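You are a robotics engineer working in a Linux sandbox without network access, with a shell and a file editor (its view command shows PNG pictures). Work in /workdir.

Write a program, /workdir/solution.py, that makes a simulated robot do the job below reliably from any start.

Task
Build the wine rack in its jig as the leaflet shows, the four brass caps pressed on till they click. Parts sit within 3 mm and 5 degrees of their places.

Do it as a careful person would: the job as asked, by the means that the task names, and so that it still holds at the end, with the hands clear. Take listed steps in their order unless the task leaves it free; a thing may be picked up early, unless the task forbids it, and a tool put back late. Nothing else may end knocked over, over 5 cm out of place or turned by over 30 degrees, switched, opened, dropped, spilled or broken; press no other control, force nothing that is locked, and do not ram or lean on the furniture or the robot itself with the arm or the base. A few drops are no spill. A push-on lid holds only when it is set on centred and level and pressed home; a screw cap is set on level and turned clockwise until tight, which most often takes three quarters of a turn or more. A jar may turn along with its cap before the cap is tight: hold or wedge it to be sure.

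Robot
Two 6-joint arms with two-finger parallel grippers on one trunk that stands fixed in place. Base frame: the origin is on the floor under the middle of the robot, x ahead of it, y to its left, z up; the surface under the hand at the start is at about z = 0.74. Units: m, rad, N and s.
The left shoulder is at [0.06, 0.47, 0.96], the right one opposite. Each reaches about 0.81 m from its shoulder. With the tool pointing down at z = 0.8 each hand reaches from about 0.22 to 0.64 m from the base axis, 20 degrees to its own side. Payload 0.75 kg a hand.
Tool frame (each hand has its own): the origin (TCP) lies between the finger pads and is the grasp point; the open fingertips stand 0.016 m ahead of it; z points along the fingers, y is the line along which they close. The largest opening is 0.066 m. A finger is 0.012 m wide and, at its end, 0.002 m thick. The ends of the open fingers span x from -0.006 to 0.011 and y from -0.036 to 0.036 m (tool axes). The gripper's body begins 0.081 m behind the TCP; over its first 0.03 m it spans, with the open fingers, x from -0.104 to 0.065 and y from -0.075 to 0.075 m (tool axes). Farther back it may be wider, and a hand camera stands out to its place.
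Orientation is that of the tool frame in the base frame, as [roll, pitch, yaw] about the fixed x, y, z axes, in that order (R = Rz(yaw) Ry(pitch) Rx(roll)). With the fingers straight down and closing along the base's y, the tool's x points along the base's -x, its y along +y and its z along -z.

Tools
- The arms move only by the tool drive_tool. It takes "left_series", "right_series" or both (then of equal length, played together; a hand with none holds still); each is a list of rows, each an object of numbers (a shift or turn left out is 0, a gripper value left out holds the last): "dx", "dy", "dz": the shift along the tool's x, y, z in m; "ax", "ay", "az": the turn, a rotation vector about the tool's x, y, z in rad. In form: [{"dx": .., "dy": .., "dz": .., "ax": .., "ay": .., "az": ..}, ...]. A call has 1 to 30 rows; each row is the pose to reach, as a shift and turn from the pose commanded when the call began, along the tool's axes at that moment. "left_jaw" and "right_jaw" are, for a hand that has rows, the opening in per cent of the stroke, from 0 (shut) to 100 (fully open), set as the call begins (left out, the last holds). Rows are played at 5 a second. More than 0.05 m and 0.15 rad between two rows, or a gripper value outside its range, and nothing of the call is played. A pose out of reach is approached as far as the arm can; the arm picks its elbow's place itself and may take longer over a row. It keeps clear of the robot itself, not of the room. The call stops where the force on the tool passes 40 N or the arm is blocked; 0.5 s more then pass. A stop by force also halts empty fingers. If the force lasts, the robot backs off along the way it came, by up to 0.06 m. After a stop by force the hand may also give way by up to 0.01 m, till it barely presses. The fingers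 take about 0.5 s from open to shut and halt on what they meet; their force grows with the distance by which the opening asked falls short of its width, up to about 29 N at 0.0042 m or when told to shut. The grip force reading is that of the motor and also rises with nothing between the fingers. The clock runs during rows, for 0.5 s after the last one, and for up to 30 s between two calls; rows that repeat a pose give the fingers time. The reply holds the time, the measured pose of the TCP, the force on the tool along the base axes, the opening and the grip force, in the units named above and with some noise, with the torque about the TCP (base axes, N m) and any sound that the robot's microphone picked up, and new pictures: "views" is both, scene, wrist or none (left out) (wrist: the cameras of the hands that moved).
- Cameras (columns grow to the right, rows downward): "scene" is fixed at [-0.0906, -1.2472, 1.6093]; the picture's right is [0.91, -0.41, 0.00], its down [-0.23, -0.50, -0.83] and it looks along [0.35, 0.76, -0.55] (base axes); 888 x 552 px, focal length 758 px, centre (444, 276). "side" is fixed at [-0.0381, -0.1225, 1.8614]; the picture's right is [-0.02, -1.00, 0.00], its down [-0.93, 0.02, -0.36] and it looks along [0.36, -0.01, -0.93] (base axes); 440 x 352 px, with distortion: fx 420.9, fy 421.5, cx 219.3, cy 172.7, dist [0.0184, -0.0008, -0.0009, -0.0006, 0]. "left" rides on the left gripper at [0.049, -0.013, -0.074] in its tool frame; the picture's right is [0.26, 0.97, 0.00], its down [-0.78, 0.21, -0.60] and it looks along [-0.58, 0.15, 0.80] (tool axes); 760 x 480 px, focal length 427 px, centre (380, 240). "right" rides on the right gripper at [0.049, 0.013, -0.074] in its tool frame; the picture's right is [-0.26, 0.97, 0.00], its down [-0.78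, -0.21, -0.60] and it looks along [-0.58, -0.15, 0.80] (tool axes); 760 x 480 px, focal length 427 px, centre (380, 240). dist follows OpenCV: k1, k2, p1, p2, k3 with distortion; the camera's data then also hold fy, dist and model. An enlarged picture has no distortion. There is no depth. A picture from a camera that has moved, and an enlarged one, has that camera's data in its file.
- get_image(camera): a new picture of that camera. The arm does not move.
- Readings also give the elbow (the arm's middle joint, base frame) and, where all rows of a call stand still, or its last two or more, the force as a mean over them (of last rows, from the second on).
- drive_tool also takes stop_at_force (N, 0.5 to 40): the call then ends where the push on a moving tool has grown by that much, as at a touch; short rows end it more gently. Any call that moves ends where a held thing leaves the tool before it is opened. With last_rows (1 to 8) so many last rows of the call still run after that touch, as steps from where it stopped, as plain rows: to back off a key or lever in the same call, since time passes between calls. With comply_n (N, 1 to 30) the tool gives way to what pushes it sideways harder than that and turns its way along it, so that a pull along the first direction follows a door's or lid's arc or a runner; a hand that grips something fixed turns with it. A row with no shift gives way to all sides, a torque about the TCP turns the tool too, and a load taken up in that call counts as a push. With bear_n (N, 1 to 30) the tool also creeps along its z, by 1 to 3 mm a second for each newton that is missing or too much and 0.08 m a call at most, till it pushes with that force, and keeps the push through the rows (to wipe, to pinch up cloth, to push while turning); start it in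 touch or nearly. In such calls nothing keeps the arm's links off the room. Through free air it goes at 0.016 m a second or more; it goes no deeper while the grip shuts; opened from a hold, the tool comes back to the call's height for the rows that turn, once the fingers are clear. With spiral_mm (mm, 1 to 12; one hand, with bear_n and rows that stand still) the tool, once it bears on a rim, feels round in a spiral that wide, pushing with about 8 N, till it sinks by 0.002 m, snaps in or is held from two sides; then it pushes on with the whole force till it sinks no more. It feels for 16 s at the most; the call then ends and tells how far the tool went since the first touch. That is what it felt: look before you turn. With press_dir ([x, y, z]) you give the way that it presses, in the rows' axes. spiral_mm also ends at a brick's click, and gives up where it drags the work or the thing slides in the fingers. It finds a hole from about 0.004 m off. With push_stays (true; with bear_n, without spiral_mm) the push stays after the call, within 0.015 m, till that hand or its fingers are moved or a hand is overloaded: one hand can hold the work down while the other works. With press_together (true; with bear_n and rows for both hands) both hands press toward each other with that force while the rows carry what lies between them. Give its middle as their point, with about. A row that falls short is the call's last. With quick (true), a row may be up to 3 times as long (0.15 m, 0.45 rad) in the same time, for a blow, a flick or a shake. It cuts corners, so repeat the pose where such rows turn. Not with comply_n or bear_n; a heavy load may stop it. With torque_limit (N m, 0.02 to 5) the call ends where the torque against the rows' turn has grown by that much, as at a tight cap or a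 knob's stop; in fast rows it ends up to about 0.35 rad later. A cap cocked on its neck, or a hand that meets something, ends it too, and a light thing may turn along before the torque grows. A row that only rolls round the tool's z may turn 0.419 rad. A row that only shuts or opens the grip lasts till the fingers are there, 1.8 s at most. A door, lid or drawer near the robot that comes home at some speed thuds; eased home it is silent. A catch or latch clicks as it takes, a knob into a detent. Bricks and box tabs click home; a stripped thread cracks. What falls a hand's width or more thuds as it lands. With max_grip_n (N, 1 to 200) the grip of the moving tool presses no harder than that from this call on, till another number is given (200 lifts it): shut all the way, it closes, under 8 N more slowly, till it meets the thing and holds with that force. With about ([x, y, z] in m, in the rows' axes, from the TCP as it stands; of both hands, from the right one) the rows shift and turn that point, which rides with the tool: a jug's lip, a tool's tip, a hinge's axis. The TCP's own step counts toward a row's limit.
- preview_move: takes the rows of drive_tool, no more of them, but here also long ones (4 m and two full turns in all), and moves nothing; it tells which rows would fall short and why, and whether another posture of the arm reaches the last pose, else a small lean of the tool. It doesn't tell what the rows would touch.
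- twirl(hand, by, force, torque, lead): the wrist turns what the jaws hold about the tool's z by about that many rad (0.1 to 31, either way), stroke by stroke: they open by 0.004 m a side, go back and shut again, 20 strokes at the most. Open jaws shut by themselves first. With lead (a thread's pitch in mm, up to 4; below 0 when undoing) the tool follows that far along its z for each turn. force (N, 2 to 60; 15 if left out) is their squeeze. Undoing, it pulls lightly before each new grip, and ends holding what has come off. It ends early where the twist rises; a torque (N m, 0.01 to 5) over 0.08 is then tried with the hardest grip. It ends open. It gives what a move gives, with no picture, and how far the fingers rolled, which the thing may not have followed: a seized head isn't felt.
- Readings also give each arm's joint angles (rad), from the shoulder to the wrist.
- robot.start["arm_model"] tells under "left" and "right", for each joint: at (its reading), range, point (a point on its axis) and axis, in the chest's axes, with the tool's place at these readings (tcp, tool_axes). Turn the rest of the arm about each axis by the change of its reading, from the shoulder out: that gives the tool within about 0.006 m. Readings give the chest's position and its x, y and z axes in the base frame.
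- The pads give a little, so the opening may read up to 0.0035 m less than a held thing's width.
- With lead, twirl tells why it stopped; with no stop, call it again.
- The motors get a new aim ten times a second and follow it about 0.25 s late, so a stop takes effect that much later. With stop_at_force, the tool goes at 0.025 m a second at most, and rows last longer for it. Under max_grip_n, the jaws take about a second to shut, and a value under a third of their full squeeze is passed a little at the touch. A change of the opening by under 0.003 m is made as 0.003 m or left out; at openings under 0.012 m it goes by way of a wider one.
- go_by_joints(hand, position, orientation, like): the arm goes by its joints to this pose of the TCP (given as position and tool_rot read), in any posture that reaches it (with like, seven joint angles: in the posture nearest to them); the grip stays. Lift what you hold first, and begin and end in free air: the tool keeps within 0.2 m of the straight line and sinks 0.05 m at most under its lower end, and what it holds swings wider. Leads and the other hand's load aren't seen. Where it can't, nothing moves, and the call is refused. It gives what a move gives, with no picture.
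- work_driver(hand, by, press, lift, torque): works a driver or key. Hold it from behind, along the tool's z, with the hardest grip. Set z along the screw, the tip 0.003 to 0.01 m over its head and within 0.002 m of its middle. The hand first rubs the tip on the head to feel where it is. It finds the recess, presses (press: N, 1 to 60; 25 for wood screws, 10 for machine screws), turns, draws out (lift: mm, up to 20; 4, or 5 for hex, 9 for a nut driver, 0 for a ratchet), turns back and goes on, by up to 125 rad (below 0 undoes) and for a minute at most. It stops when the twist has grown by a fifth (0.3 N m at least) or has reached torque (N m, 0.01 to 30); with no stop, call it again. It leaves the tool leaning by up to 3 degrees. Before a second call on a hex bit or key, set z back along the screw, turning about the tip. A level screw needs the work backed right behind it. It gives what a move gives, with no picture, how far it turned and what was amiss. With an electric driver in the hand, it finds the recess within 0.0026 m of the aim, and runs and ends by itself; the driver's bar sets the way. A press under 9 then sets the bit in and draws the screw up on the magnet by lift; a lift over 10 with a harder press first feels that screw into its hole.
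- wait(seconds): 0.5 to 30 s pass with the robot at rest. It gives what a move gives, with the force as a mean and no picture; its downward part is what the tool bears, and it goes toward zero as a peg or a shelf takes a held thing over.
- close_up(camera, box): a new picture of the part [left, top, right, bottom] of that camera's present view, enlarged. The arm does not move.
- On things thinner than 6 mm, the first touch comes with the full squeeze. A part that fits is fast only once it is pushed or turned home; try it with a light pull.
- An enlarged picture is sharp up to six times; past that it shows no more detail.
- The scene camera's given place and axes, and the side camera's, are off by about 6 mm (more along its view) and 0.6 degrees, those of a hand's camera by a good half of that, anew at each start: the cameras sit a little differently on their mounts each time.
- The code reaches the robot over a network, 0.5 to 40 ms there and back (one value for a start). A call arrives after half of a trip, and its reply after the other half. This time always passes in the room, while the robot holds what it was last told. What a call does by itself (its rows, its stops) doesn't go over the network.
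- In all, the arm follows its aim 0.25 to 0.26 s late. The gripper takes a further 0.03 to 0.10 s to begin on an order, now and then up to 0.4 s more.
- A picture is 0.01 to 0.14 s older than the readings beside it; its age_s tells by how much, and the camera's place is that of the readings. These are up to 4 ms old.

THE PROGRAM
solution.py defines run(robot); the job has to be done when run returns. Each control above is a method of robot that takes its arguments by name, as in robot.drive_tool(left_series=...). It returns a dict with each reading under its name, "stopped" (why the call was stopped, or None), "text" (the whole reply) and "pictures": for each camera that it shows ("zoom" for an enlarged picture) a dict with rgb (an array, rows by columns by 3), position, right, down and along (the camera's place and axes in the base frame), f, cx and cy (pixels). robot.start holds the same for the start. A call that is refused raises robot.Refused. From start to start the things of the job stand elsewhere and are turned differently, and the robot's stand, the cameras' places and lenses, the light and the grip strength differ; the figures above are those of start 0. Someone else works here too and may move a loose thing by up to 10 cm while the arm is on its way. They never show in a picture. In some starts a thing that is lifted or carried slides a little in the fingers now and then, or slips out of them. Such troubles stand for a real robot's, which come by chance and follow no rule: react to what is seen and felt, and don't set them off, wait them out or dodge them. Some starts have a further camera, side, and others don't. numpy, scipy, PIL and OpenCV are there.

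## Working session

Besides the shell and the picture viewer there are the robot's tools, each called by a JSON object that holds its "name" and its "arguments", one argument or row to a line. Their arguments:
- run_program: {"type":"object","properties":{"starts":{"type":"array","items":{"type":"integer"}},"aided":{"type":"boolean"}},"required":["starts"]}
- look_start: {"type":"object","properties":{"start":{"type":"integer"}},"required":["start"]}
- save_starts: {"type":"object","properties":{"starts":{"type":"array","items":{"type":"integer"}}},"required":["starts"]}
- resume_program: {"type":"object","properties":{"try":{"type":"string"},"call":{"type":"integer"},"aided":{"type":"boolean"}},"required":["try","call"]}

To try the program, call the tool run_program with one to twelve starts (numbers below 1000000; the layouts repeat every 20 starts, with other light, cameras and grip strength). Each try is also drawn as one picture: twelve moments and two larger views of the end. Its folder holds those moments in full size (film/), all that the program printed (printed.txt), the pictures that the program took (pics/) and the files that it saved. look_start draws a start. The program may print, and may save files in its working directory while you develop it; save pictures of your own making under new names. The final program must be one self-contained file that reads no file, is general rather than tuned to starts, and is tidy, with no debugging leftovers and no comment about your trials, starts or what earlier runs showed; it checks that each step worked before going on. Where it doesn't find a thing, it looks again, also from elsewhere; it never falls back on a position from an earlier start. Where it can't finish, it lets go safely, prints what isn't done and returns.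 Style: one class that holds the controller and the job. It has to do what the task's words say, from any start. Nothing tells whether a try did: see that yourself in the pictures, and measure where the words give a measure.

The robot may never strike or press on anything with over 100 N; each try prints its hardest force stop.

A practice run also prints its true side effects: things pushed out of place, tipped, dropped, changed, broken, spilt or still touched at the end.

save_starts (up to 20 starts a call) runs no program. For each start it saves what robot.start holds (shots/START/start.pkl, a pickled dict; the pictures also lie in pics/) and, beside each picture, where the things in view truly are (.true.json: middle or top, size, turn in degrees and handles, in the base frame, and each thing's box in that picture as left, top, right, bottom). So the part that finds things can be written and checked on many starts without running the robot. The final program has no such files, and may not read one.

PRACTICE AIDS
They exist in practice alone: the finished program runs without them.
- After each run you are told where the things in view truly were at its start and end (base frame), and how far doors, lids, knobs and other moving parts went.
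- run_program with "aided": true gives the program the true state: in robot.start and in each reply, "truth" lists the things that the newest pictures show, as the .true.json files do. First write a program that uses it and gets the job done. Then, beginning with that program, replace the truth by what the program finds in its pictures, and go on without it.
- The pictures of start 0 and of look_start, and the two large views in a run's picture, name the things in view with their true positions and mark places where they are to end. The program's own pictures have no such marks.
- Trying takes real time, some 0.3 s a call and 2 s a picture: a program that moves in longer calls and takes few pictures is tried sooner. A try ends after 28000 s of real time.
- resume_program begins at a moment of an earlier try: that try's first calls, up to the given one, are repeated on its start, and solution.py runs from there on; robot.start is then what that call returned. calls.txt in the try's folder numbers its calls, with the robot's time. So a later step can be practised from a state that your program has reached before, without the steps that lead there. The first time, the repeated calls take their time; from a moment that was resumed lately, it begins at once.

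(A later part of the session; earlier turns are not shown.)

{"name": "run_program", "arguments": {
  "starts": [18,19,24,25,31,32,33,35,36,37,21,26]
}}

```text
start 18: the program ran to its end; ended at 1397 s after 840 calls; force stops 0; side effects: none; picture: runs/020_start18/film.png
truly, at the start (base frame, m): oak rail middle [0.325, 0.25, 0.749], turned 95.0 degrees; oak rail middle [0.384, -0.418, 0.749], turned -82.0 degrees; oak cross bar middle [0.485, -0.409, 0.749], turned -94.0 degrees; oak cross bar middle [0.436, 0.239, 0.749], turned -84.0 degrees; dark cross bar middle [0.556, 0.211, 0.749], turned -90.0 degrees; dark key bar middle [0.592, -0.385, 0.749], turned -88.0 degrees; oak rail middle [0.381, 0.248, 0.749], turned -91.0 degrees; oak rail middle [0.316, -0.43, 0.749], turned -91.0 degrees; oak cross bar middle [0.438, -0.384, 0.749], turned -90.0 degrees; oak cross bar middle [0.499, 0.195, 0.749], turned -93.0 degrees; dark cross bar middle [0.539, -0.393, 0.749], turned -90.0 degrees; dark key bar middle [0.6, 0.213, 0.749], turned -91.0 degrees; oak post middle [0.648, 0.09, 0.819], turned 90.0 degrees; oak post middle [0.648, 0.04, 0.819], turned 90.0 degrees; oak post middle [0.648, -0.01, 0.819], turned 90.0 degrees; oak post middle [0.648, -0.06, 0.819], turned 90.0 degrees
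truly, at the end (base frame, m): oak rail middle [0.361, -0.086, 0.881], turned -90.0 degrees; oak rail middle [0.569, -0.085, 0.758], turned 90.0 degrees; oak cross bar middle [0.465, -0.189, 0.758], turned -180.0 degrees; oak cross bar middle [0.465, 0.019, 0.758], turned -180.0 degrees; dark cross bar middle [0.465, -0.085, 0.881], turned 0.0 degrees; dark key bar middle [0.465, -0.086, 0.758], turned -90.0 degrees; oak rail middle [0.361, -0.085, 0.758], turned 90.0 degrees; oak rail middle [0.569, -0.085, 0.881], turned 90.0 degrees; oak cross bar middle [0.465, -0.189, 0.881], turned -180.0 degrees; oak cross bar middle [0.466, 0.019, 0.881], turned 0.0 degrees; dark cross bar middle [0.465, -0.085, 0.758], turned 0.0 degrees; dark key bar middle [0.465, -0.085, 0.881], turned -90.0 degrees; oak post middle [0.569, 0.019, 0.824], turned 91.0 degrees; oak post middle [0.361, 0.019, 0.824], turned 121.0 degrees; oak post middle [0.361, -0.19, 0.824], turned 46.0 degrees; oak post middle [0.569, -0.189, 0.824], turned 45.0 degrees
built 20

start 19: the program ran to its end; ended at 832 s after 474 calls; force stops 0; side effects: wine low rail1 is still touched; picture: runs/020_start19/film.png
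truly, at the start (base frame, m): oak rail middle [0.318, 0.228, 0.749], turned -92.0 degrees; oak rail middle [0.385, -0.409, 0.749], turned -86.0 degrees; oak cross bar middle [0.485, -0.418, 0.749], turned -90.0 degrees; oak cross bar middle [0.424, 0.212, 0.749], turned -88.0 degrees; dark cross bar middle [0.555, 0.224, 0.749], turned -87.0 degrees; dark key bar middle [0.588, -0.386, 0.749], turned -91.0 degrees; oak rail middle [0.374, 0.191, 0.749], turned 92.0 degrees; oak rail middle [0.32, -0.279, 0.749], turned -81.0 degrees; oak cross bar middle [0.438, -0.401, 0.749], turned -89.0 degrees; oak cross bar middle [0.493, 0.186, 0.749], turned -93.0 degrees; dark cross bar middle [0.538, -0.374, 0.749], turned -92.0 degrees; dark key bar middle [0.627, 0.244, 0.749], turned -99.0 degrees; oak post middle [0.648, 0.09, 0.819], turned 90.0 degrees; oak post middle [0.648, 0.04, 0.819], turned 90.0 degrees; oak post middle [0.648, -0.01, 0.819], turned 90.0 degrees; oak post middle [0.648, -0.06, 0.819], turned 90.0 degrees
truly, at the end (base frame, m): oak rail middle [0.473, 0.2, 0.773], turned 90.0 degrees; oak rail middle [0.57, -0.084, 0.881], turned -90.0 degrees; oak cross bar middle [0.465, -0.189, 0.758], turned -180.0 degrees; oak cross bar middle [0.424, 0.212, 0.749], turned -88.0 degrees; dark cross bar middle [0.555, 0.224, 0.749], turned -87.0 degrees; dark key bar middle [0.465, -0.085, 0.758], turned 90.0 degrees; oak rail middle [0.361, -0.085, 0.758], turned -90.0 degrees; oak rail middle [0.569, -0.085, 0.758], turned 90.0 degrees; oak cross bar middle [0.438, -0.401, 0.749], turned -89.0 degrees; oak cross bar middle [0.465, 0.019, 0.758], turned 0.0 degrees; dark cross bar middle [0.465, -0.085, 0.758], turned 0.0 degrees; dark key bar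 middle [0.627, 0.244, 0.749], turned -99.0 degrees; oak post middle [0.361, 0.019, 0.824], turned -32.0 degrees; oak post middle [0.569, 0.02, 0.824], turned 75.0 degrees; oak post middle [0.361, -0.189, 0.824], turned -165.0 degrees; oak post middle [0.57, -0.189, 0.824], turned 166.0 degrees
built 11

start 24: the program ran to its end; ended at 1195 s after 709 calls; force stops 0; side effects: none; picture: runs/020_start24/film.png
truly, at the start (base frame, m): oak rail middle [0.332, 0.237, 0.749], turned -96.0 degrees; oak rail middle [0.346, -0.399, 0.749], turned -89.0 degrees; oak cross bar middle [0.498, -0.364, 0.749], turned -89.0 degrees; oak cross bar middle [0.436, 0.207, 0.749], turned -95.0 degrees; dark cross bar middle [0.543, 0.242, 0.749], turned -89.0 degrees; dark key bar middle [0.596, -0.406, 0.749], turned -88.0 degrees; oak rail middle [0.385, 0.239, 0.749], turned -90.0 degrees; oak rail middle [0.292, -0.433, 0.749], turned 86.0 degrees; oak cross bar middle [0.418, -0.365, 0.749], turned -78.0 degrees; oak cross bar middle [0.495, 0.207, 0.749], turned -90.0 degrees; dark cross bar middle [0.545, -0.395, 0.749], turned -91.0 degrees; dark key bar middle [0.599, 0.225, 0.749], turned -93.0 degrees; oak post middle [0.648, 0.09, 0.819], turned 90.0 degrees; oak post middle [0.648, 0.04, 0.819], turned 90.0 degrees; oak post middle [0.648, -0.01, 0.819], turned 90.0 degrees; oak post middle [0.648, -0.06, 0.819], turned 90.0 degrees
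truly, at the end (base frame, m): oak rail middle [0.361, -0.086, 0.881], turned 90.0 degrees; oak rail middle [0.569, -0.085, 0.758], turned 90.0 degrees; oak cross bar middle [0.465, -0.19, 0.881], turned 180.0 degrees; oak cross bar middle [0.465, 0.019, 0.758], turned 0.0 degrees; dark cross bar middle [0.465, -0.086, 0.881], turned 0.0 degrees; dark key bar middle [0.465, -0.085, 0.758], turned -90.0 degrees; oak rail middle [0.361, -0.085, 0.758], turned 90.0 degrees; oak rail middle [0.569, -0.086, 0.881], turned -90.0 degrees; oak cross bar middle [0.465, -0.189, 0.758], turned -180.0 degrees; oak cross bar middle [0.465, 0.018, 0.881], turned 0.0 degrees; dark cross bar middle [0.465, -0.085, 0.758], turned 0.0 degrees; dark key bar middle [0.465, -0.086, 0.881], turned -90.0 degrees; oak post middle [0.362, 0.018, 0.824], turned -30.0 degrees; oak post middle [0.569, 0.018, 0.824], turned 75.0 degrees; oak post middle [0.361, -0.189, 0.824], turned -165.0 degrees; oak post middle [0.569, -0.189, 0.824], turned 120.0 degrees
built 20

start 25: the program ran to its end; ended at 1417 s after 799 calls; force stops 0; side effects: none; picture: runs/020_start25/film.png
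truly, at the start (base frame, m): oak rail middle [0.252, 0.118, 0.749], turned -88.0 degrees; oak rail middle [0.346, -0.529, 0.749], turned -86.0 degrees; oak cross bar middle [0.44, -0.436, 0.749], turned -84.0 degrees; oak cross bar middle [0.381, 0.148, 0.749], turned -87.0 degrees; dark cross bar middle [0.496, 0.171, 0.749], turned -89.0 degrees; dark key bar middle [0.551, -0.462, 0.749], turned -90.0 degrees; oak rail middle [0.311, 0.136, 0.749], turned -85.0 degrees; oak rail middle [0.266, -0.351, 0.749], turned 93.0 degrees; oak cross bar middle [0.388, -0.434, 0.749], turned -90.0 degrees; oak cross bar middle [0.44, 0.163, 0.749], turned -85.0 degrees; dark cross bar middle [0.504, -0.459, 0.749], turned -87.0 degrees; dark key bar middle [0.537, 0.15, 0.749], turned -90.0 degrees; oak post middle [0.598, 0.04, 0.819], turned 90.0 degrees; oak post middle [0.598, -0.01, 0.819], turned 90.0 degrees; oak post middle [0.598, -0.06, 0.819], turned 90.0 degrees; oak post middle [0.598, -0.11, 0.819], turned 90.0 degrees
truly, at the end (base frame, m): oak rail middle [0.312, -0.135, 0.881], turned -90.0 degrees; oak rail middle [0.52, -0.134, 0.881], turned -90.0 degrees; oak cross bar middle [0.416, -0.239, 0.881], turned -180.0 degrees; oak cross bar middle [0.416, -0.031, 0.758], turned 0.0 degrees; dark cross bar middle [0.416, -0.135, 0.881], turned -180.0 degrees; dark key bar middle [0.416, -0.135, 0.758], turned 90.0 degrees; oak rail middle [0.312, -0.135, 0.758], turned 90.0 degrees; oak rail middle [0.52, -0.135, 0.758], turned -90.0 degrees; oak cross bar middle [0.416, -0.239, 0.758], turned -180.0 degrees; oak cross bar middle [0.416, -0.031, 0.881], turned 0.0 degrees; dark cross bar middle [0.415, -0.135, 0.758], turned -180.0 degrees; dark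 key bar middle [0.416, -0.135, 0.881], turned -90.0 degrees; oak post middle [0.312, -0.031, 0.824], turned 14.0 degrees; oak post middle [0.312, -0.239, 0.824], turned 30.0 degrees; oak post middle [0.52, -0.031, 0.824], turned 90.0 degrees; oak post middle [0.52, -0.239, 0.824], turned 15.0 degrees
built 20

start 31: the program ran to its end; ended at 1247 s after 707 calls; force stops 0; side effects: none; picture: runs/020_start31/film.png
truly, at the start (base frame, m): oak rail middle [0.295, 0.184, 0.749], turned -90.0 degrees; oak rail middle [0.382, -0.518, 0.749], turned -96.0 degrees; oak cross bar middle [0.478, -0.352, 0.749], turned -92.0 degrees; oak cross bar middle [0.437, 0.205, 0.749], turned -96.0 degrees; dark cross bar middle [0.552, 0.242, 0.749], turned -85.0 degrees; dark key bar middle [0.616, -0.405, 0.749], turned -89.0 degrees; oak rail middle [0.37, 0.206, 0.749], turned -83.0 degrees; oak rail middle [0.308, -0.337, 0.749], turned -90.0 degrees; oak cross bar middle [0.433, -0.394, 0.749], turned -89.0 degrees; oak cross bar middle [0.492, 0.214, 0.749], turned -91.0 degrees; dark cross bar middle [0.54, -0.413, 0.749], turned -87.0 degrees; dark key bar middle [0.599, 0.2, 0.749], turned -90.0 degrees; oak post middle [0.648, 0.09, 0.819], turned 90.0 degrees; oak post middle [0.648, 0.04, 0.819], turned 90.0 degrees; oak post middle [0.648, -0.01, 0.819], turned 90.0 degrees; oak post middle [0.648, -0.06, 0.819], turned 90.0 degrees
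truly, at the end (base frame, m): oak rail middle [0.362, -0.085, 0.881], turned 90.0 degrees; oak rail middle [0.57, -0.085, 0.881], turned -90.0 degrees; oak cross bar middle [0.466, -0.189, 0.758], turned -180.0 degrees; oak cross bar middle [0.466, 0.019, 0.881], turned 0.0 degrees; dark cross bar middle [0.466, -0.085, 0.881], turned 0.0 degrees; dark key bar middle [0.465, -0.085, 0.758], turned -90.0 degrees; oak rail middle [0.361, -0.085, 0.758], turned 90.0 degrees; oak rail middle [0.569, -0.085, 0.758], turned 90.0 degrees; oak cross bar middle [0.466, -0.189, 0.881], turned -180.0 degrees; oak cross bar middle [0.465, 0.019, 0.758], turned 0.0 degrees; dark cross bar middle [0.466, -0.085, 0.758], turned 180.0 degrees; dark key bar middle [0.466, -0.085, 0.881], turned -90.0 degrees; oak post middle [0.362, 0.019, 0.824], turned -30.0 degrees; oak post middle [0.57, 0.019, 0.824], turned 30.0 degrees; oak post middle [0.362, -0.189, 0.824], turned -163.0 degrees; oak post middle [0.57, -0.189, 0.824], turned 45.0 degrees
built 19

start 32: the program ran to its end; ended at 1271 s after 783 calls; force stops 0; side effects: none; picture: runs/020_start32/film.png
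truly, at the start (base frame, m): oak rail middle [0.303, -0.078, 0.749], turned 83.0 degrees; oak rail middle [0.394, -0.388, 0.749], turned -94.0 degrees; oak cross bar middle [0.5, -0.401, 0.749], turned -96.0 degrees; oak cross bar middle [0.31, 0.227, 0.749], turned -96.0 degrees; dark cross bar middle [0.551, 0.239, 0.749], turned -90.0 degrees; dark key bar middle [0.6, -0.386, 0.749], turned -90.0 degrees; oak rail middle [0.44, 0.224, 0.749], turned -88.0 degrees; oak rail middle [0.345, -0.384, 0.749], turned -87.0 degrees; oak cross bar middle [0.448, -0.363, 0.749], turned -90.0 degrees; oak cross bar middle [0.496, 0.193, 0.749], turned -86.0 degrees; dark cross bar middle [0.56, -0.353, 0.749], turned -91.0 degrees; dark key bar middle [0.591, 0.246, 0.749], turned -89.0 degrees; oak post middle [0.648, 0.09, 0.819], turned 90.0 degrees; oak post middle [0.648, 0.04, 0.819], turned 90.0 degrees; oak post middle [0.648, -0.01, 0.819], turned 90.0 degrees; oak post middle [0.648, -0.06, 0.819], turned 90.0 degrees
truly, at the end (base frame, m): oak rail middle [0.361, -0.085, 0.758], turned 90.0 degrees; oak rail middle [0.57, -0.085, 0.881], turned -90.0 degrees; oak cross bar middle [0.466, -0.189, 0.881], turned -180.0 degrees; oak cross bar middle [0.466, 0.019, 0.758], turned -180.0 degrees; dark cross bar middle [0.466, -0.085, 0.881], turned 0.0 degrees; dark key bar middle [0.466, -0.085, 0.758], turned -90.0 degrees; oak rail middle [0.362, -0.085, 0.881], turned -90.0 degrees; oak rail middle [0.569, -0.085, 0.758], turned 90.0 degrees; oak cross bar middle [0.465, -0.189, 0.758], turned -180.0 degrees; oak cross bar middle [0.466, 0.019, 0.881], turned 0.0 degrees; dark cross bar middle [0.466, -0.085, 0.758], turned -180.0 degrees; dark key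 bar middle [0.466, -0.085, 0.881], turned -90.0 degrees; oak post middle [0.362, 0.018, 0.824], turned 0.0 degrees; oak post middle [0.57, 0.019, 0.824], turned 74.0 degrees; oak post middle [0.361, -0.189, 0.824], turned 46.0 degrees; oak post middle [0.57, -0.189, 0.824], turned 45.0 degrees
built 20

start 33: the program ran to its end; ended at 1258 s after 837 calls; force stops 0; side effects: none; picture: runs/020_start33/film.png
truly, at the start (base frame, m): oak rail middle [0.325, 0.256, 0.749], turned -100.0 degrees; oak rail middle [0.345, -0.373, 0.749], turned -100.0 degrees; oak cross bar middle [0.482, -0.375, 0.749], turned -91.0 degrees; oak cross bar middle [0.447, 0.204, 0.749], turned -93.0 degrees; dark cross bar middle [0.535, 0.218, 0.749], turned -92.0 degrees; dark key bar middle [0.597, -0.404, 0.749], turned -96.0 degrees; oak rail middle [0.396, 0.23, 0.749], turned -91.0 degrees; oak rail middle [0.287, -0.327, 0.749], turned -90.0 degrees; oak cross bar middle [0.425, -0.388, 0.749], turned -95.0 degrees; oak cross bar middle [0.492, 0.214, 0.749], turned -91.0 degrees; dark cross bar middle [0.54, -0.422, 0.749], turned -93.0 degrees; dark key bar middle [0.585, 0.191, 0.749], turned -90.0 degrees; oak post middle [0.648, 0.09, 0.819], turned 90.0 degrees; oak post middle [0.648, 0.04, 0.819], turned 90.0 degrees; oak post middle [0.648, -0.01, 0.819], turned 90.0 degrees; oak post middle [0.648, -0.06, 0.819], turned 90.0 degrees
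truly, at the end (base frame, m): oak rail middle [0.325, 0.256, 0.749], turned -100.0 degrees; oak rail middle [0.569, -0.085, 0.758], turned 90.0 degrees; oak cross bar middle [0.465, -0.19, 0.758], turned 180.0 degrees; oak cross bar middle [0.466, 0.018, 0.758], turned 0.0 degrees; dark cross bar middle [0.535, 0.218, 0.749], turned -92.0 degrees; dark key bar middle [0.466, -0.086, 0.758], turned -90.0 degrees; oak rail middle [0.361, -0.085, 0.758], turned 90.0 degrees; oak rail middle [0.287, -0.327, 0.749], turned -90.0 degrees; oak cross bar middle [0.425, -0.388, 0.749], turned -95.0 degrees; oak cross bar middle [0.492, 0.214, 0.749], turned -91.0 degrees; dark cross bar middle [0.465, -0.086, 0.758], turned 0.0 degrees; dark key bar middle [0.45, 0.197, 0.749], turned -90.0 degrees; oak post middle [0.648, 0.09, 0.819], turned 90.0 degrees; oak post middle [0.648, 0.04, 0.819], turned 90.0 degrees; oak post middle [0.648, -0.01, 0.819], turned 90.0 degrees; oak post middle [0.648, -0.06, 0.819], turned 90.0 degrees
built 5

start 35: the program ran to its end; ended at 1281 s after 782 calls; force stops 0; side effects: none; picture: runs/020_start35/film.png
truly, at the start (base frame, m): oak rail middle [0.32, 0.182, 0.749], turned -95.0 degrees; oak rail middle [0.385, -0.353, 0.749], turned 95.0 degrees; oak cross bar middle [0.492, -0.382, 0.749], turned -90.0 degrees; oak cross bar middle [0.671, 0.243, 0.749], turned -80.0 degrees; dark cross bar middle [0.534, 0.225, 0.749], turned -90.0 degrees; dark key bar middle [0.589, -0.375, 0.749], turned -89.0 degrees; oak rail middle [0.414, 0.193, 0.749], turned -80.0 degrees; oak rail middle [0.315, -0.326, 0.749], turned -82.0 degrees; oak cross bar middle [0.441, -0.42, 0.749], turned -91.0 degrees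; oak cross bar middle [0.476, 0.2, 0.749], turned -91.0 degrees; dark cross bar middle [0.54, -0.409, 0.749], turned -91.0 degrees; dark key bar middle [0.602, 0.22, 0.749], turned -92.0 degrees; oak post middle [0.648, 0.09, 0.819], turned 90.0 degrees; oak post middle [0.648, 0.04, 0.819], turned 90.0 degrees; oak post middle [0.648, -0.01, 0.819], turned 90.0 degrees; oak post middle [0.648, -0.06, 0.819], turned 90.0 degrees
truly, at the end (base frame, m): oak rail middle [0.362, -0.084, 0.881], turned 90.0 degrees; oak rail middle [0.57, -0.086, 0.881], turned 90.0 degrees; oak cross bar middle [0.466, -0.189, 0.758], turned 180.0 degrees; oak cross bar middle [0.465, 0.019, 0.758], turned 0.0 degrees; dark cross bar middle [0.466, -0.085, 0.881], turned 0.0 degrees; dark key bar middle [0.466, -0.085, 0.758], turned -90.0 degrees; oak rail middle [0.361, -0.085, 0.758], turned 90.0 degrees; oak rail middle [0.569, -0.085, 0.758], turned 90.0 degrees; oak cross bar middle [0.465, -0.189, 0.881], turned 180.0 degrees; oak cross bar middle [0.466, 0.019, 0.881], turned 0.0 degrees; dark cross bar middle [0.466, -0.085, 0.758], turned 0.0 degrees; dark key bar middle [0.466, -0.085, 0.881], turned -90.0 degrees; oak post middle [0.362, 0.019, 0.824], turned 14.0 degrees; oak post middle [0.57, 0.018, 0.824], turned 75.0 degrees; oak post middle [0.57, -0.19, 0.824], turned 29.0 degrees; oak post middle [0.362, -0.188, 0.824], turned 30.0 degrees
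built 20

start 36: the program ran to its end; ended at 590 s after 353 calls; force stops 0; side effects: wine post3 is still touched; picture: runs/020_start36/film.png
truly, at the start (base frame, m): oak rail middle [0.306, 0.256, 0.749], turned -91.0 degrees; oak rail middle [0.386, -0.369, 0.749], turned 94.0 degrees; oak cross bar middle [0.485, -0.285, 0.749], turned -86.0 degrees; oak cross bar middle [0.444, 0.331, 0.749], turned -94.0 degrees; dark cross bar middle [0.544, 0.287, 0.749], turned -85.0 degrees; dark key bar middle [0.61, -0.314, 0.749], turned -96.0 degrees; oak rail middle [0.365, 0.324, 0.749], turned -98.0 degrees; oak rail middle [0.312, -0.27, 0.749], turned -94.0 degrees; oak cross bar middle [0.437, -0.257, 0.749], turned -89.0 degrees; oak cross bar middle [0.494, 0.325, 0.749], turned -90.0 degrees; dark cross bar middle [0.536, -0.262, 0.749], turned -87.0 degrees; dark key bar middle [0.6, 0.313, 0.749], turned -91.0 degrees; oak post middle [0.648, 0.19, 0.819], turned 90.0 degrees; oak post middle [0.648, 0.14, 0.819], turned 90.0 degrees; oak post middle [0.648, 0.09, 0.819], turned 90.0 degrees; oak post middle [0.648, 0.04, 0.819], turned 90.0 degrees
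truly, at the end (base frame, m): oak rail middle [0.306, 0.256, 0.749], turned -91.0 degrees; oak rail middle [0.569, 0.015, 0.758], turned 90.0 degrees; oak cross bar middle [0.465, -0.09, 0.758], turned 0.0 degrees; oak cross bar middle [0.444, 0.331, 0.749], turned -94.0 degrees; dark cross bar middle [0.466, 0.014, 0.758], turned 0.0 degrees; dark key bar middle [0.61, -0.314, 0.749], turned -96.0 degrees; oak rail middle [0.365, 0.324, 0.749], turned -98.0 degrees; oak rail middle [0.361, 0.015, 0.758], turned 90.0 degrees; oak cross bar middle [0.437, -0.257, 0.749], turned -89.0 degrees; oak cross bar middle [0.466, 0.118, 0.758], turned 180.0 degrees; dark cross bar middle [0.536, -0.262, 0.749], turned -87.0 degrees; dark key bar middle [0.466, 0.014, 0.758], turned -90.0 degrees; oak post middle [0.362, -0.09, 0.824], turned 59.0 degrees; oak post middle [0.648, 0.19, 0.819], turned 134.0 degrees; oak post middle [0.647, 0.09, 0.852], turned 90.0 degrees; oak post middle [0.648, 0.04, 0.819], turned 90.0 degrees
built 7

start 37: the program ran to its end; ended at 1322 s after 787 calls; force stops 0; side effects: none; picture: runs/020_start37/film.png
truly, at the start (base frame, m): oak rail middle [0.273, 0.322, 0.749], turned -99.0 degrees; oak rail middle [0.324, -0.266, 0.749], turned 95.0 degrees; oak cross bar middle [0.448, -0.304, 0.749], turned -89.0 degrees; oak cross bar middle [0.388, 0.29, 0.749], turned -84.0 degrees; dark cross bar middle [0.51, 0.286, 0.749], turned -90.0 degrees; dark key bar middle [0.54, -0.278, 0.749], turned -88.0 degrees; oak rail middle [0.334, 0.316, 0.749], turned -89.0 degrees; oak rail middle [0.265, -0.286, 0.749], turned 93.0 degrees; oak cross bar middle [0.39, -0.309, 0.749], turned -84.0 degrees; oak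 cross bar middle [0.467, 0.338, 0.749], turned 88.0 degrees; dark cross bar middle [0.498, -0.306, 0.749], turned -89.0 degrees; dark key bar middle [0.611, 0.352, 0.749], turned 104.0 degrees; oak post middle [0.598, 0.19, 0.819], turned 90.0 degrees; oak post middle [0.598, 0.14, 0.819], turned 90.0 degrees; oak post middle [0.598, 0.09, 0.819], turned 90.0 degrees; oak post middle [0.598, 0.04, 0.819], turned 90.0 degrees
truly, at the end (base frame, m): oak rail middle [0.519, 0.015, 0.881], turned 90.0 degrees; oak rail middle [0.519, 0.016, 0.758], turned -90.0 degrees; oak cross bar middle [0.415, -0.088, 0.758], turned -180.0 degrees; oak cross bar middle [0.415, 0.119, 0.881], turned -180.0 degrees; dark cross bar middle [0.415, 0.016, 0.758], turned 0.0 degrees; dark key bar middle [0.415, 0.016, 0.758], turned -90.0 degrees; oak rail middle [0.311, 0.015, 0.758], turned 90.0 degrees; oak rail middle [0.311, 0.015, 0.881], turned -90.0 degrees; oak cross bar middle [0.415, -0.089, 0.881], turned -180.0 degrees; oak cross bar middle [0.414, 0.12, 0.758], turned 0.0 degrees; dark cross bar middle [0.415, 0.015, 0.881], turned -180.0 degrees; dark key bar middle [0.415, 0.015, 0.881], turned 90.0 degrees; oak post middle [0.311, -0.089, 0.824], turned 76.0 degrees; oak post middle [0.311, 0.119, 0.824], turned -31.0 degrees; oak post middle [0.519, 0.119, 0.824], turned 45.0 degrees; oak post middle [0.519, -0.088, 0.824], turned 74.0 degrees
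built 20

start 21: the program ran to its end; ended at 1714 s after 1042 calls; force stops 0; side effects: none; picture: runs/020_start21/film.png
truly, at the start (base frame, m): oak rail middle [0.315, 0.161, 0.749], turned -94.0 degrees; oak rail middle [0.397, -0.435, 0.749], turned -88.0 degrees; oak cross bar middle [0.484, -0.424, 0.749], turned -88.0 degrees; oak cross bar middle [0.432, 0.197, 0.749], turned -92.0 degrees; dark cross bar middle [0.548, 0.226, 0.749], turned -83.0 degrees; dark key bar middle [0.649, -0.436, 0.749], turned -79.0 degrees; oak rail middle [0.376, 0.181, 0.749], turned -83.0 degrees; oak rail middle [0.315, -0.416, 0.749], turned -96.0 degrees; oak cross bar middle [0.438, -0.384, 0.749], turned -90.0 degrees; oak cross bar middle [0.488, 0.202, 0.749], turned -88.0 degrees; dark cross bar middle [0.554, -0.359, 0.749], turned -102.0 degrees; dark key bar middle [0.6, 0.213, 0.749], turned -91.0 degrees; oak post middle [0.648, 0.09, 0.819], turned 90.0 degrees; oak post middle [0.648, 0.04, 0.819], turned 90.0 degrees; oak post middle [0.648, -0.01, 0.819], turned 90.0 degrees; oak post middle [0.648, -0.06, 0.819], turned 90.0 degrees
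truly, at the end (base frame, m): oak rail middle [0.361, -0.086, 0.881], turned 90.0 degrees; oak rail middle [0.569, -0.086, 0.881], turned 90.0 degrees; oak cross bar middle [0.466, -0.189, 0.758], turned 180.0 degrees; oak cross bar middle [0.464, 0.018, 0.881], turned 0.0 degrees; dark cross bar middle [0.465, -0.085, 0.758], turned 0.0 degrees; dark key bar middle [0.465, -0.085, 0.758], turned 90.0 degrees; oak rail middle [0.361, -0.085, 0.758], turned 90.0 degrees; oak rail middle [0.569, -0.085, 0.758], turned 90.0 degrees; oak cross bar middle [0.465, -0.19, 0.881], turned 180.0 degrees; oak cross bar middle [0.464, 0.019, 0.758], turned 0.0 degrees; dark cross bar middle [0.465, -0.086, 0.881], turned 0.0 degrees; dark key bar middle [0.465, -0.086, 0.881], turned -90.0 degrees; oak post middle [0.569, 0.018, 0.824], turned 75.0 degrees; oak post middle [0.36, 0.018, 0.824], turned -15.0 degrees; oak post middle [0.361, -0.189, 0.824], turned 30.0 degrees; oak post middle [0.57, -0.189, 0.824], turned 165.0 degrees
built 20

start 26: the program ran to its end; ended at 1240 s after 738 calls; force stops 0; side effects: none; picture: runs/020_start26/film.png
truly, at the start (base frame, m): oak rail middle [0.273, 0.195, 0.749], turned -85.0 degrees; oak rail middle [0.338, -0.454, 0.749], turned -88.0 degrees; oak cross bar middle [0.435, -0.423, 0.749], turned -96.0 degrees; oak cross bar middle [0.391, 0.188, 0.749], turned -94.0 degrees; dark cross bar middle [0.502, 0.187, 0.749], turned -88.0 degrees; dark key bar middle [0.567, -0.454, 0.749], turned -90.0 degrees; oak rail middle [0.329, 0.147, 0.749], turned -89.0 degrees; oak rail middle [0.259, -0.446, 0.749], turned -89.0 degrees; oak cross bar middle [0.388, -0.434, 0.749], turned -90.0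 degrees; oak cross bar middle [0.458, 0.158, 0.749], turned -89.0 degrees; dark cross bar middle [0.521, -0.454, 0.749], turned -89.0 degrees; dark key bar middle [0.548, 0.138, 0.749], turned -91.0 degrees; oak post middle [0.598, 0.04, 0.819], turned 90.0 degrees; oak post middle [0.598, -0.01, 0.819], turned 90.0 degrees; oak post middle [0.598, -0.06, 0.819], turned 90.0 degrees; oak post middle [0.598, -0.11, 0.819], turned 90.0 degrees
truly, at the end (base frame, m): oak rail middle [0.312, -0.135, 0.881], turned 90.0 degrees; oak rail middle [0.519, -0.135, 0.881], turned 90.0 degrees; oak cross bar middle [0.415, -0.239, 0.758], turned -180.0 degrees; oak cross bar middle [0.415, -0.031, 0.758], turned -180.0 degrees; dark cross bar middle [0.416, -0.135, 0.881], turned -180.0 degrees; dark key bar middle [0.415, -0.135, 0.758], turned 90.0 degrees; oak rail middle [0.311, -0.135, 0.758], turned 90.0 degrees; oak rail middle [0.519, -0.135, 0.758], turned 90.0 degrees; oak cross bar middle [0.416, -0.239, 0.881], turned -180.0 degrees; oak cross bar middle [0.415, -0.031, 0.881], turned 0.0 degrees; dark cross bar middle [0.415, -0.135, 0.758], turned -180.0 degrees; dark key bar middle [0.415, -0.135, 0.881], turned -90.0 degrees; oak post middle [0.311, -0.032, 0.824], turned 15.0 degrees; oak post middle [0.312, -0.24, 0.824], turned 31.0 degrees; oak post middle [0.519, -0.031, 0.824], turned 150.0 degrees; oak post middle [0.519, -0.239, 0.824], turned -29.0 degrees
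built 20
```

```bash
cd /workdir/dev/src; sed -n 42,60p c_vision.py; cat d_arms.py d_job.py
```

```text
def table_tone(rgb):
    """The tone of the green table, which tells a camera's brightness and colour cast."""
    tones = tone(cv2.resize(rgb, None, fx=.2, fy=.2, interpolation=cv2.INTER_AREA)).reshape(-1, 3)
    tones = tones[tones[:, 0] > min(3.7, np.median(tones[:, 0]))]
    green = -tones[:, 1] - .4 * tones[:, 2]
    tint = np.median(tones[green > np.percentile(green, 96)], 0)
    for _ in range(4):
        tint = np.median(tones[np.linalg.norm((tones - tint) / [.6, .07, .12], axis=1) < 1], 0)
    return tint


def camera_pose(picture):
    axes = np.array([picture[name] for name in ('right', 'down', 'along')]).T
    return pose_of(picture['position'], Rotation.from_matrix(axes).as_matrix())


def lens_of(picture, camera):
    return Record(camera=camera, f=picture['f'], centre=np.array([picture['cx'], picture['cy']]) - .5,
                  size=np.array(picture['rgb'].shape[1::-1]))
# ---------------------------------------------------------------- arm kinematics

UPPER_ARM, FOREARM, HAND = np.array([.05955, 0, .3]), .3, .2
JOINT_AXES = (2, 1, 1, 0, 1, 0)
REACH = .6
JOINT_LO, JOINT_HI = np.array([-2.9, -1.3, .3, -2.2, .2, -2.9]), np.array([2.9, 1.19, 2.75, 2.2, 2.05, 2.9])
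# What the soft joints lose to weight and to friction (rad), as a constant and for each kg m that they bear.
SAG = np.array([[0, -4.6, -5, -.9, .2, .4], [0, -18.3, -6.2, -83, -53, 0]]) * 1e-3
FRICTION = np.array([[2.2, 10.1, 7.7, 3.1, 3.3, 3.6], [0, 11.2, 0, 0, 0, 0]]) * 1e-3
STIFFNESS = np.array([200, 280, 340, 60, 110, 60])
# Deviations of what an arm's readings leave out: the joints' zeros, its stand, its tool, and a passing rest.
ARM_ERRORS = np.r_[np.array([1, 1, 1, 2, 2.5, 2.5]) * DEG, np.array([30, 30, 8]) * MM, np.array([.4, .4, 2]) * DEG,
                   [2 * MM] * 3, [1 * DEG] * 3, [.35 * MM] * 3, [.1 * DEG] * 3]


def links(q):
    """The frames of the six joints and of the tool in the shoulder's frame, for one posture or several."""
    q = np.asarray(q)
    offsets = (shift(), shift(), shift(*UPPER_ARM) @ turn(1, -np.pi / 2), shift(FOREARM), shift(), shift())
    frames = [shift()]
    for k, (offset, axis) in enumerate(zip(offsets, JOINT_AXES)):
        frames.append(frames[-1] @ offset @ turn(axis, q[..., k]))
    return frames[1:] + [frames[-1] @ shift(HAND) @ turn(1, np.pi / 2)]


def posture(T, reach=REACH):
    """Joint angles for tool poses in the shoulder's frame, and by how much the wrist falls short of them."""
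    wrist = T[..., :3, 3] - HAND * T[..., :3, 2]
    wanted, height = np.hypot(wrist[..., 0], wrist[..., 1]), np.clip(wrist[..., 2], -.5, .5)
    out = np.clip(wanted, .05, np.sqrt(reach ** 2 - height ** 2))
    span, upper, lean = np.hypot(out, height), np.linalg.norm(UPPER_ARM), np.arctan2(out, height)
    waist = np.arctan2(wrist[..., 1], wrist[..., 0])
    shoulder = (lean - np.arccos((upper ** 2 + span ** 2 - FOREARM ** 2) / (2 * upper * span))
                - np.arctan2(UPPER_ARM[0], UPPER_ARM[2]))
    elbow = lean + np.arccos((FOREARM ** 2 + span ** 2 - upper ** 2) / (2 * FOREARM * span)) - shoulder
    M = turn(1, np.pi / 2 - shoulder - elbow) @ turn(2, -waist) @ T @ turn(1, -np.pi / 2)
    q = np.stack([waist, shoulder, elbow, np.arctan2(M[..., 1, 0], -M[..., 2, 0]),
                  np.arccos(np.clip(M[..., 0, 0], -1, 1)), np.arctan2(M[..., 0, 1], M[..., 0, 2])], -1)
    return q, np.abs(wanted - out)


def rises(frames, point):
    """How fast a point of the arm rises with each joint."""
    return np.array([np.cross(T[:3, axis], point - T[:3, 3])[2] for T, axis in zip(frames, JOINT_AXES)])


def leads(q):
    """How far each joint's command must lie from where it is to go, going down and going up."""
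    frames = links(q)
    moment = -(1.3 * rises(frames, frames[2][:3, 3]) * [1, 1, 0, 0, 0, 0] + .6 * rises(frames, frames[4][:3, 3])
               + rises(frames, carry(frames[6], [0, 0, -.11])))
    return SAG[0] + SAG[1] * moment + [[-1], [1]] * (FRICTION[0] + FRICTION[1] * np.abs(moment))


def error_jacobian(q):
    """How a step of the tool, in its own axes, follows from the arm's errors (see ARM_ERRORS)."""
    *joints, tool = links(q)
    axes = np.array([T[:3, axis] for T, axis in zip(joints, JOINT_AXES)])
    levers = tool[:3, 3] - np.array([T[:3, 3] for T in joints])
    J = np.block([[np.cross(axes, levers).T, np.eye(3), np.cross(np.eye(3), tool[:3, 3]).T],
                  [axes.T, np.zeros((3, 3)), np.eye(3)]])
    return np.c_[np.kron(np.eye(2), tool[:3, :3].T) @ J, np.eye(6), np.eye(6)]


def strain(q):
    """A cost that grows near the joints' limits, a straight elbow and a straight wrist; infinite beyond them."""
    room = np.minimum(q - JOINT_LO, JOINT_HI - q)
    cost = (np.maximum(1 - room / [.3, .3, .7, 1.2, .4, .4], 0) ** 2).sum(-1)
    return np.where((room < 0).any(-1), np.inf, cost)


def hand_balls(width):
    """Balls that cover the hand at an opening, in the tool's axes: centres and radii."""
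    tip = np.array([[x, y, z] for s in (0, 1) for t in (0, 1)
                    for x, y, z in (((-8.8, 21.4)[s], 17.9 * t, -34), ((-.8, 10.5)[s], 2.6 * t, 13))])
    finger = np.r_[skin(tip, 8), skin(box((-18, 0, -66), (30, 24, -42)), 16)] * MM + [0, width / 2, 0]
    palm = np.concatenate([skin(box(np.add(lo, 6), np.subtract(hi, 6)), 20) for lo, hi in PALM]) * MM
    finger_radii = np.interp(finger[:, 2], [-.04, 0], [3 * MM, 0])
    return np.r_[finger, finger * [1, -1, 1], palm], np.r_[finger_radii, finger_radii, np.full(len(palm), 12 * MM)]


# ---------------------------------------------------------------- the leaflet's steps and the ways to hold a part

def seat(kind, x, y, z, yaw, depth):
    """A part's place in the rack, and how deep the part goes into what lies below it."""
    return Record(kind=kind, pose=shift(x * MM, y * MM, z * MM) @ turn(2, yaw * DEG), depth=depth * MM)


def layer(bottom, rail_depth, cross_depth):
    z, half = bottom + BAR_HEIGHT / 2, BAR_HEIGHT / 2
    return [seat('rail', PITCH, 0, z, 90, rail_depth), seat('rail', -PITCH, 0, z, 90, rail_depth),
            seat('cross', 0, PITCH, z, 0, cross_depth), seat('cross', 0, -PITCH, z, 0, cross_depth),
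            seat('middle', 0, 0, z, 0, half), seat('key', 0, 0, z, 90, half)]


def corners(kind, z, depth):
    return [seat(kind, x * PITCH, y * PITCH, z, 0, depth) for x in (-1, 1) for y in (-1, 1)]


UPPER_LAYER = BAR_HEIGHT + POST_LENGTH
PROUD = 2  # How far a cap stands up till it is pressed.
SEATS = (layer(0, 6, BAR_HEIGHT / 2) + corners('post', BAR_HEIGHT, LOWER_TENON)
         + layer(UPPER_LAYER, UPPER_TENON, UPPER_TENON - BAR_HEIGHT / 2)
         + corners('cap', UPPER_LAYER + BAR_HEIGHT + PROUD, UPPER_TENON - BAR_HEIGHT - PROUD))
PAD = shift(4.75 * MM, 0, 11 * MM)
FINGERTIP = np.array([[-.3, 0, 16], [9.8, 0, 16]]) * MM


def grip_pose(kind, along, height, tilt, roll=0):
    """The jaws in a part's frame, the fingertips' lowest corner at a height over its underside."""
    low = SHAPES[kind].lo[2] + 5 * MM * (abs(np.sin(tilt)) + np.cos(tilt)) + 14 * MM * abs(np.sin(roll))
    return shift(along, 0, low + height) @ turn(0, roll) @ turn(1, np.pi + tilt) @ inverse(PAD)


def lifted(kind, jaws):
    """Where the jaws go on taking a part: back the way they came with a cap, straight up with the others."""
    return jaws @ shift(z=-40 * MM) if kind == 'cap' else shift(z=35 * MM) @ jaws


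def make_handling(kind):
    """How a kind of part is held: poses of the jaws in its frame with their costs, and its symmetries."""
    if kind == 'post':
        places, steepest = [(0, z, (z - 60) / 200) for z in (60, 75, 90, 104)], 66
    elif kind == 'cap':
        places, steepest = [(0, 2, 0)], 48
    else:
        places, steepest = [(s * x, 3, (x / 100) ** 2) for x in (20, 36, 52, 68) for s in (-1, 1)], 42
    tilts = np.arange(-steepest, steepest + 1, 6) * DEG
    grips = np.array([grip_pose(kind, x * MM, z * MM, tilt) for x, z, _ in places for tilt in tilts])
    costs = np.array([cost + .5 * (tilt - .1) ** 2 for _, _, cost in places for tilt in tilts])
    width = SHAPES[kind].hi[1] - SHAPES[kind].lo[1]
    points, radii = hand_balls(width + 10 * MM)
    fits = clearance(carry(grips, points), radii, [body(kind, shift())]) > 1.5 * MM
    return Record(kind=kind, grips=grips[fits], costs=costs[fits], width=width, opening=width + 10 * MM,
                  turns=turn(2, np.arange(0, 360, 180 if kind in BARS else 15) * DEG),
                  back=(70 if kind == 'post' else 45) * MM)


HANDLING = {each.kind: make_handling(each.kind) for each in SEATS[:7] + SEATS[-1:]}
# How unsure a part's pose in the jaws is: on being taken, from look to look, and once it has slid.
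TAKEN, CREEP = spread((2, .4, 2), (.5, 1.5, .5)), spread((.7, .15, .7), (.1, .5, .1))
SLIDE = spread((4, .1, 4), (.1, 4, .1))
SEATED = spread((.8, .8, .3), .3)
YAWS = np.arange(0, 180, 3) * DEG
SURE = .35
DETOUR = 1.2
CARD_LEAN = 25 * DEG
# Places on the left to survey the table from (eye x, y, z and target x, y); the right arm mirrors them.
STATIONS = ((-.15, .11, .33, -.12, .03), (-.19, .3, .33, -.17, .29), (-.08, .28, .38, -.04, .28),
            (.04, .3, .36, .12, .3), (.1, .14, .34, .17, .1))
```

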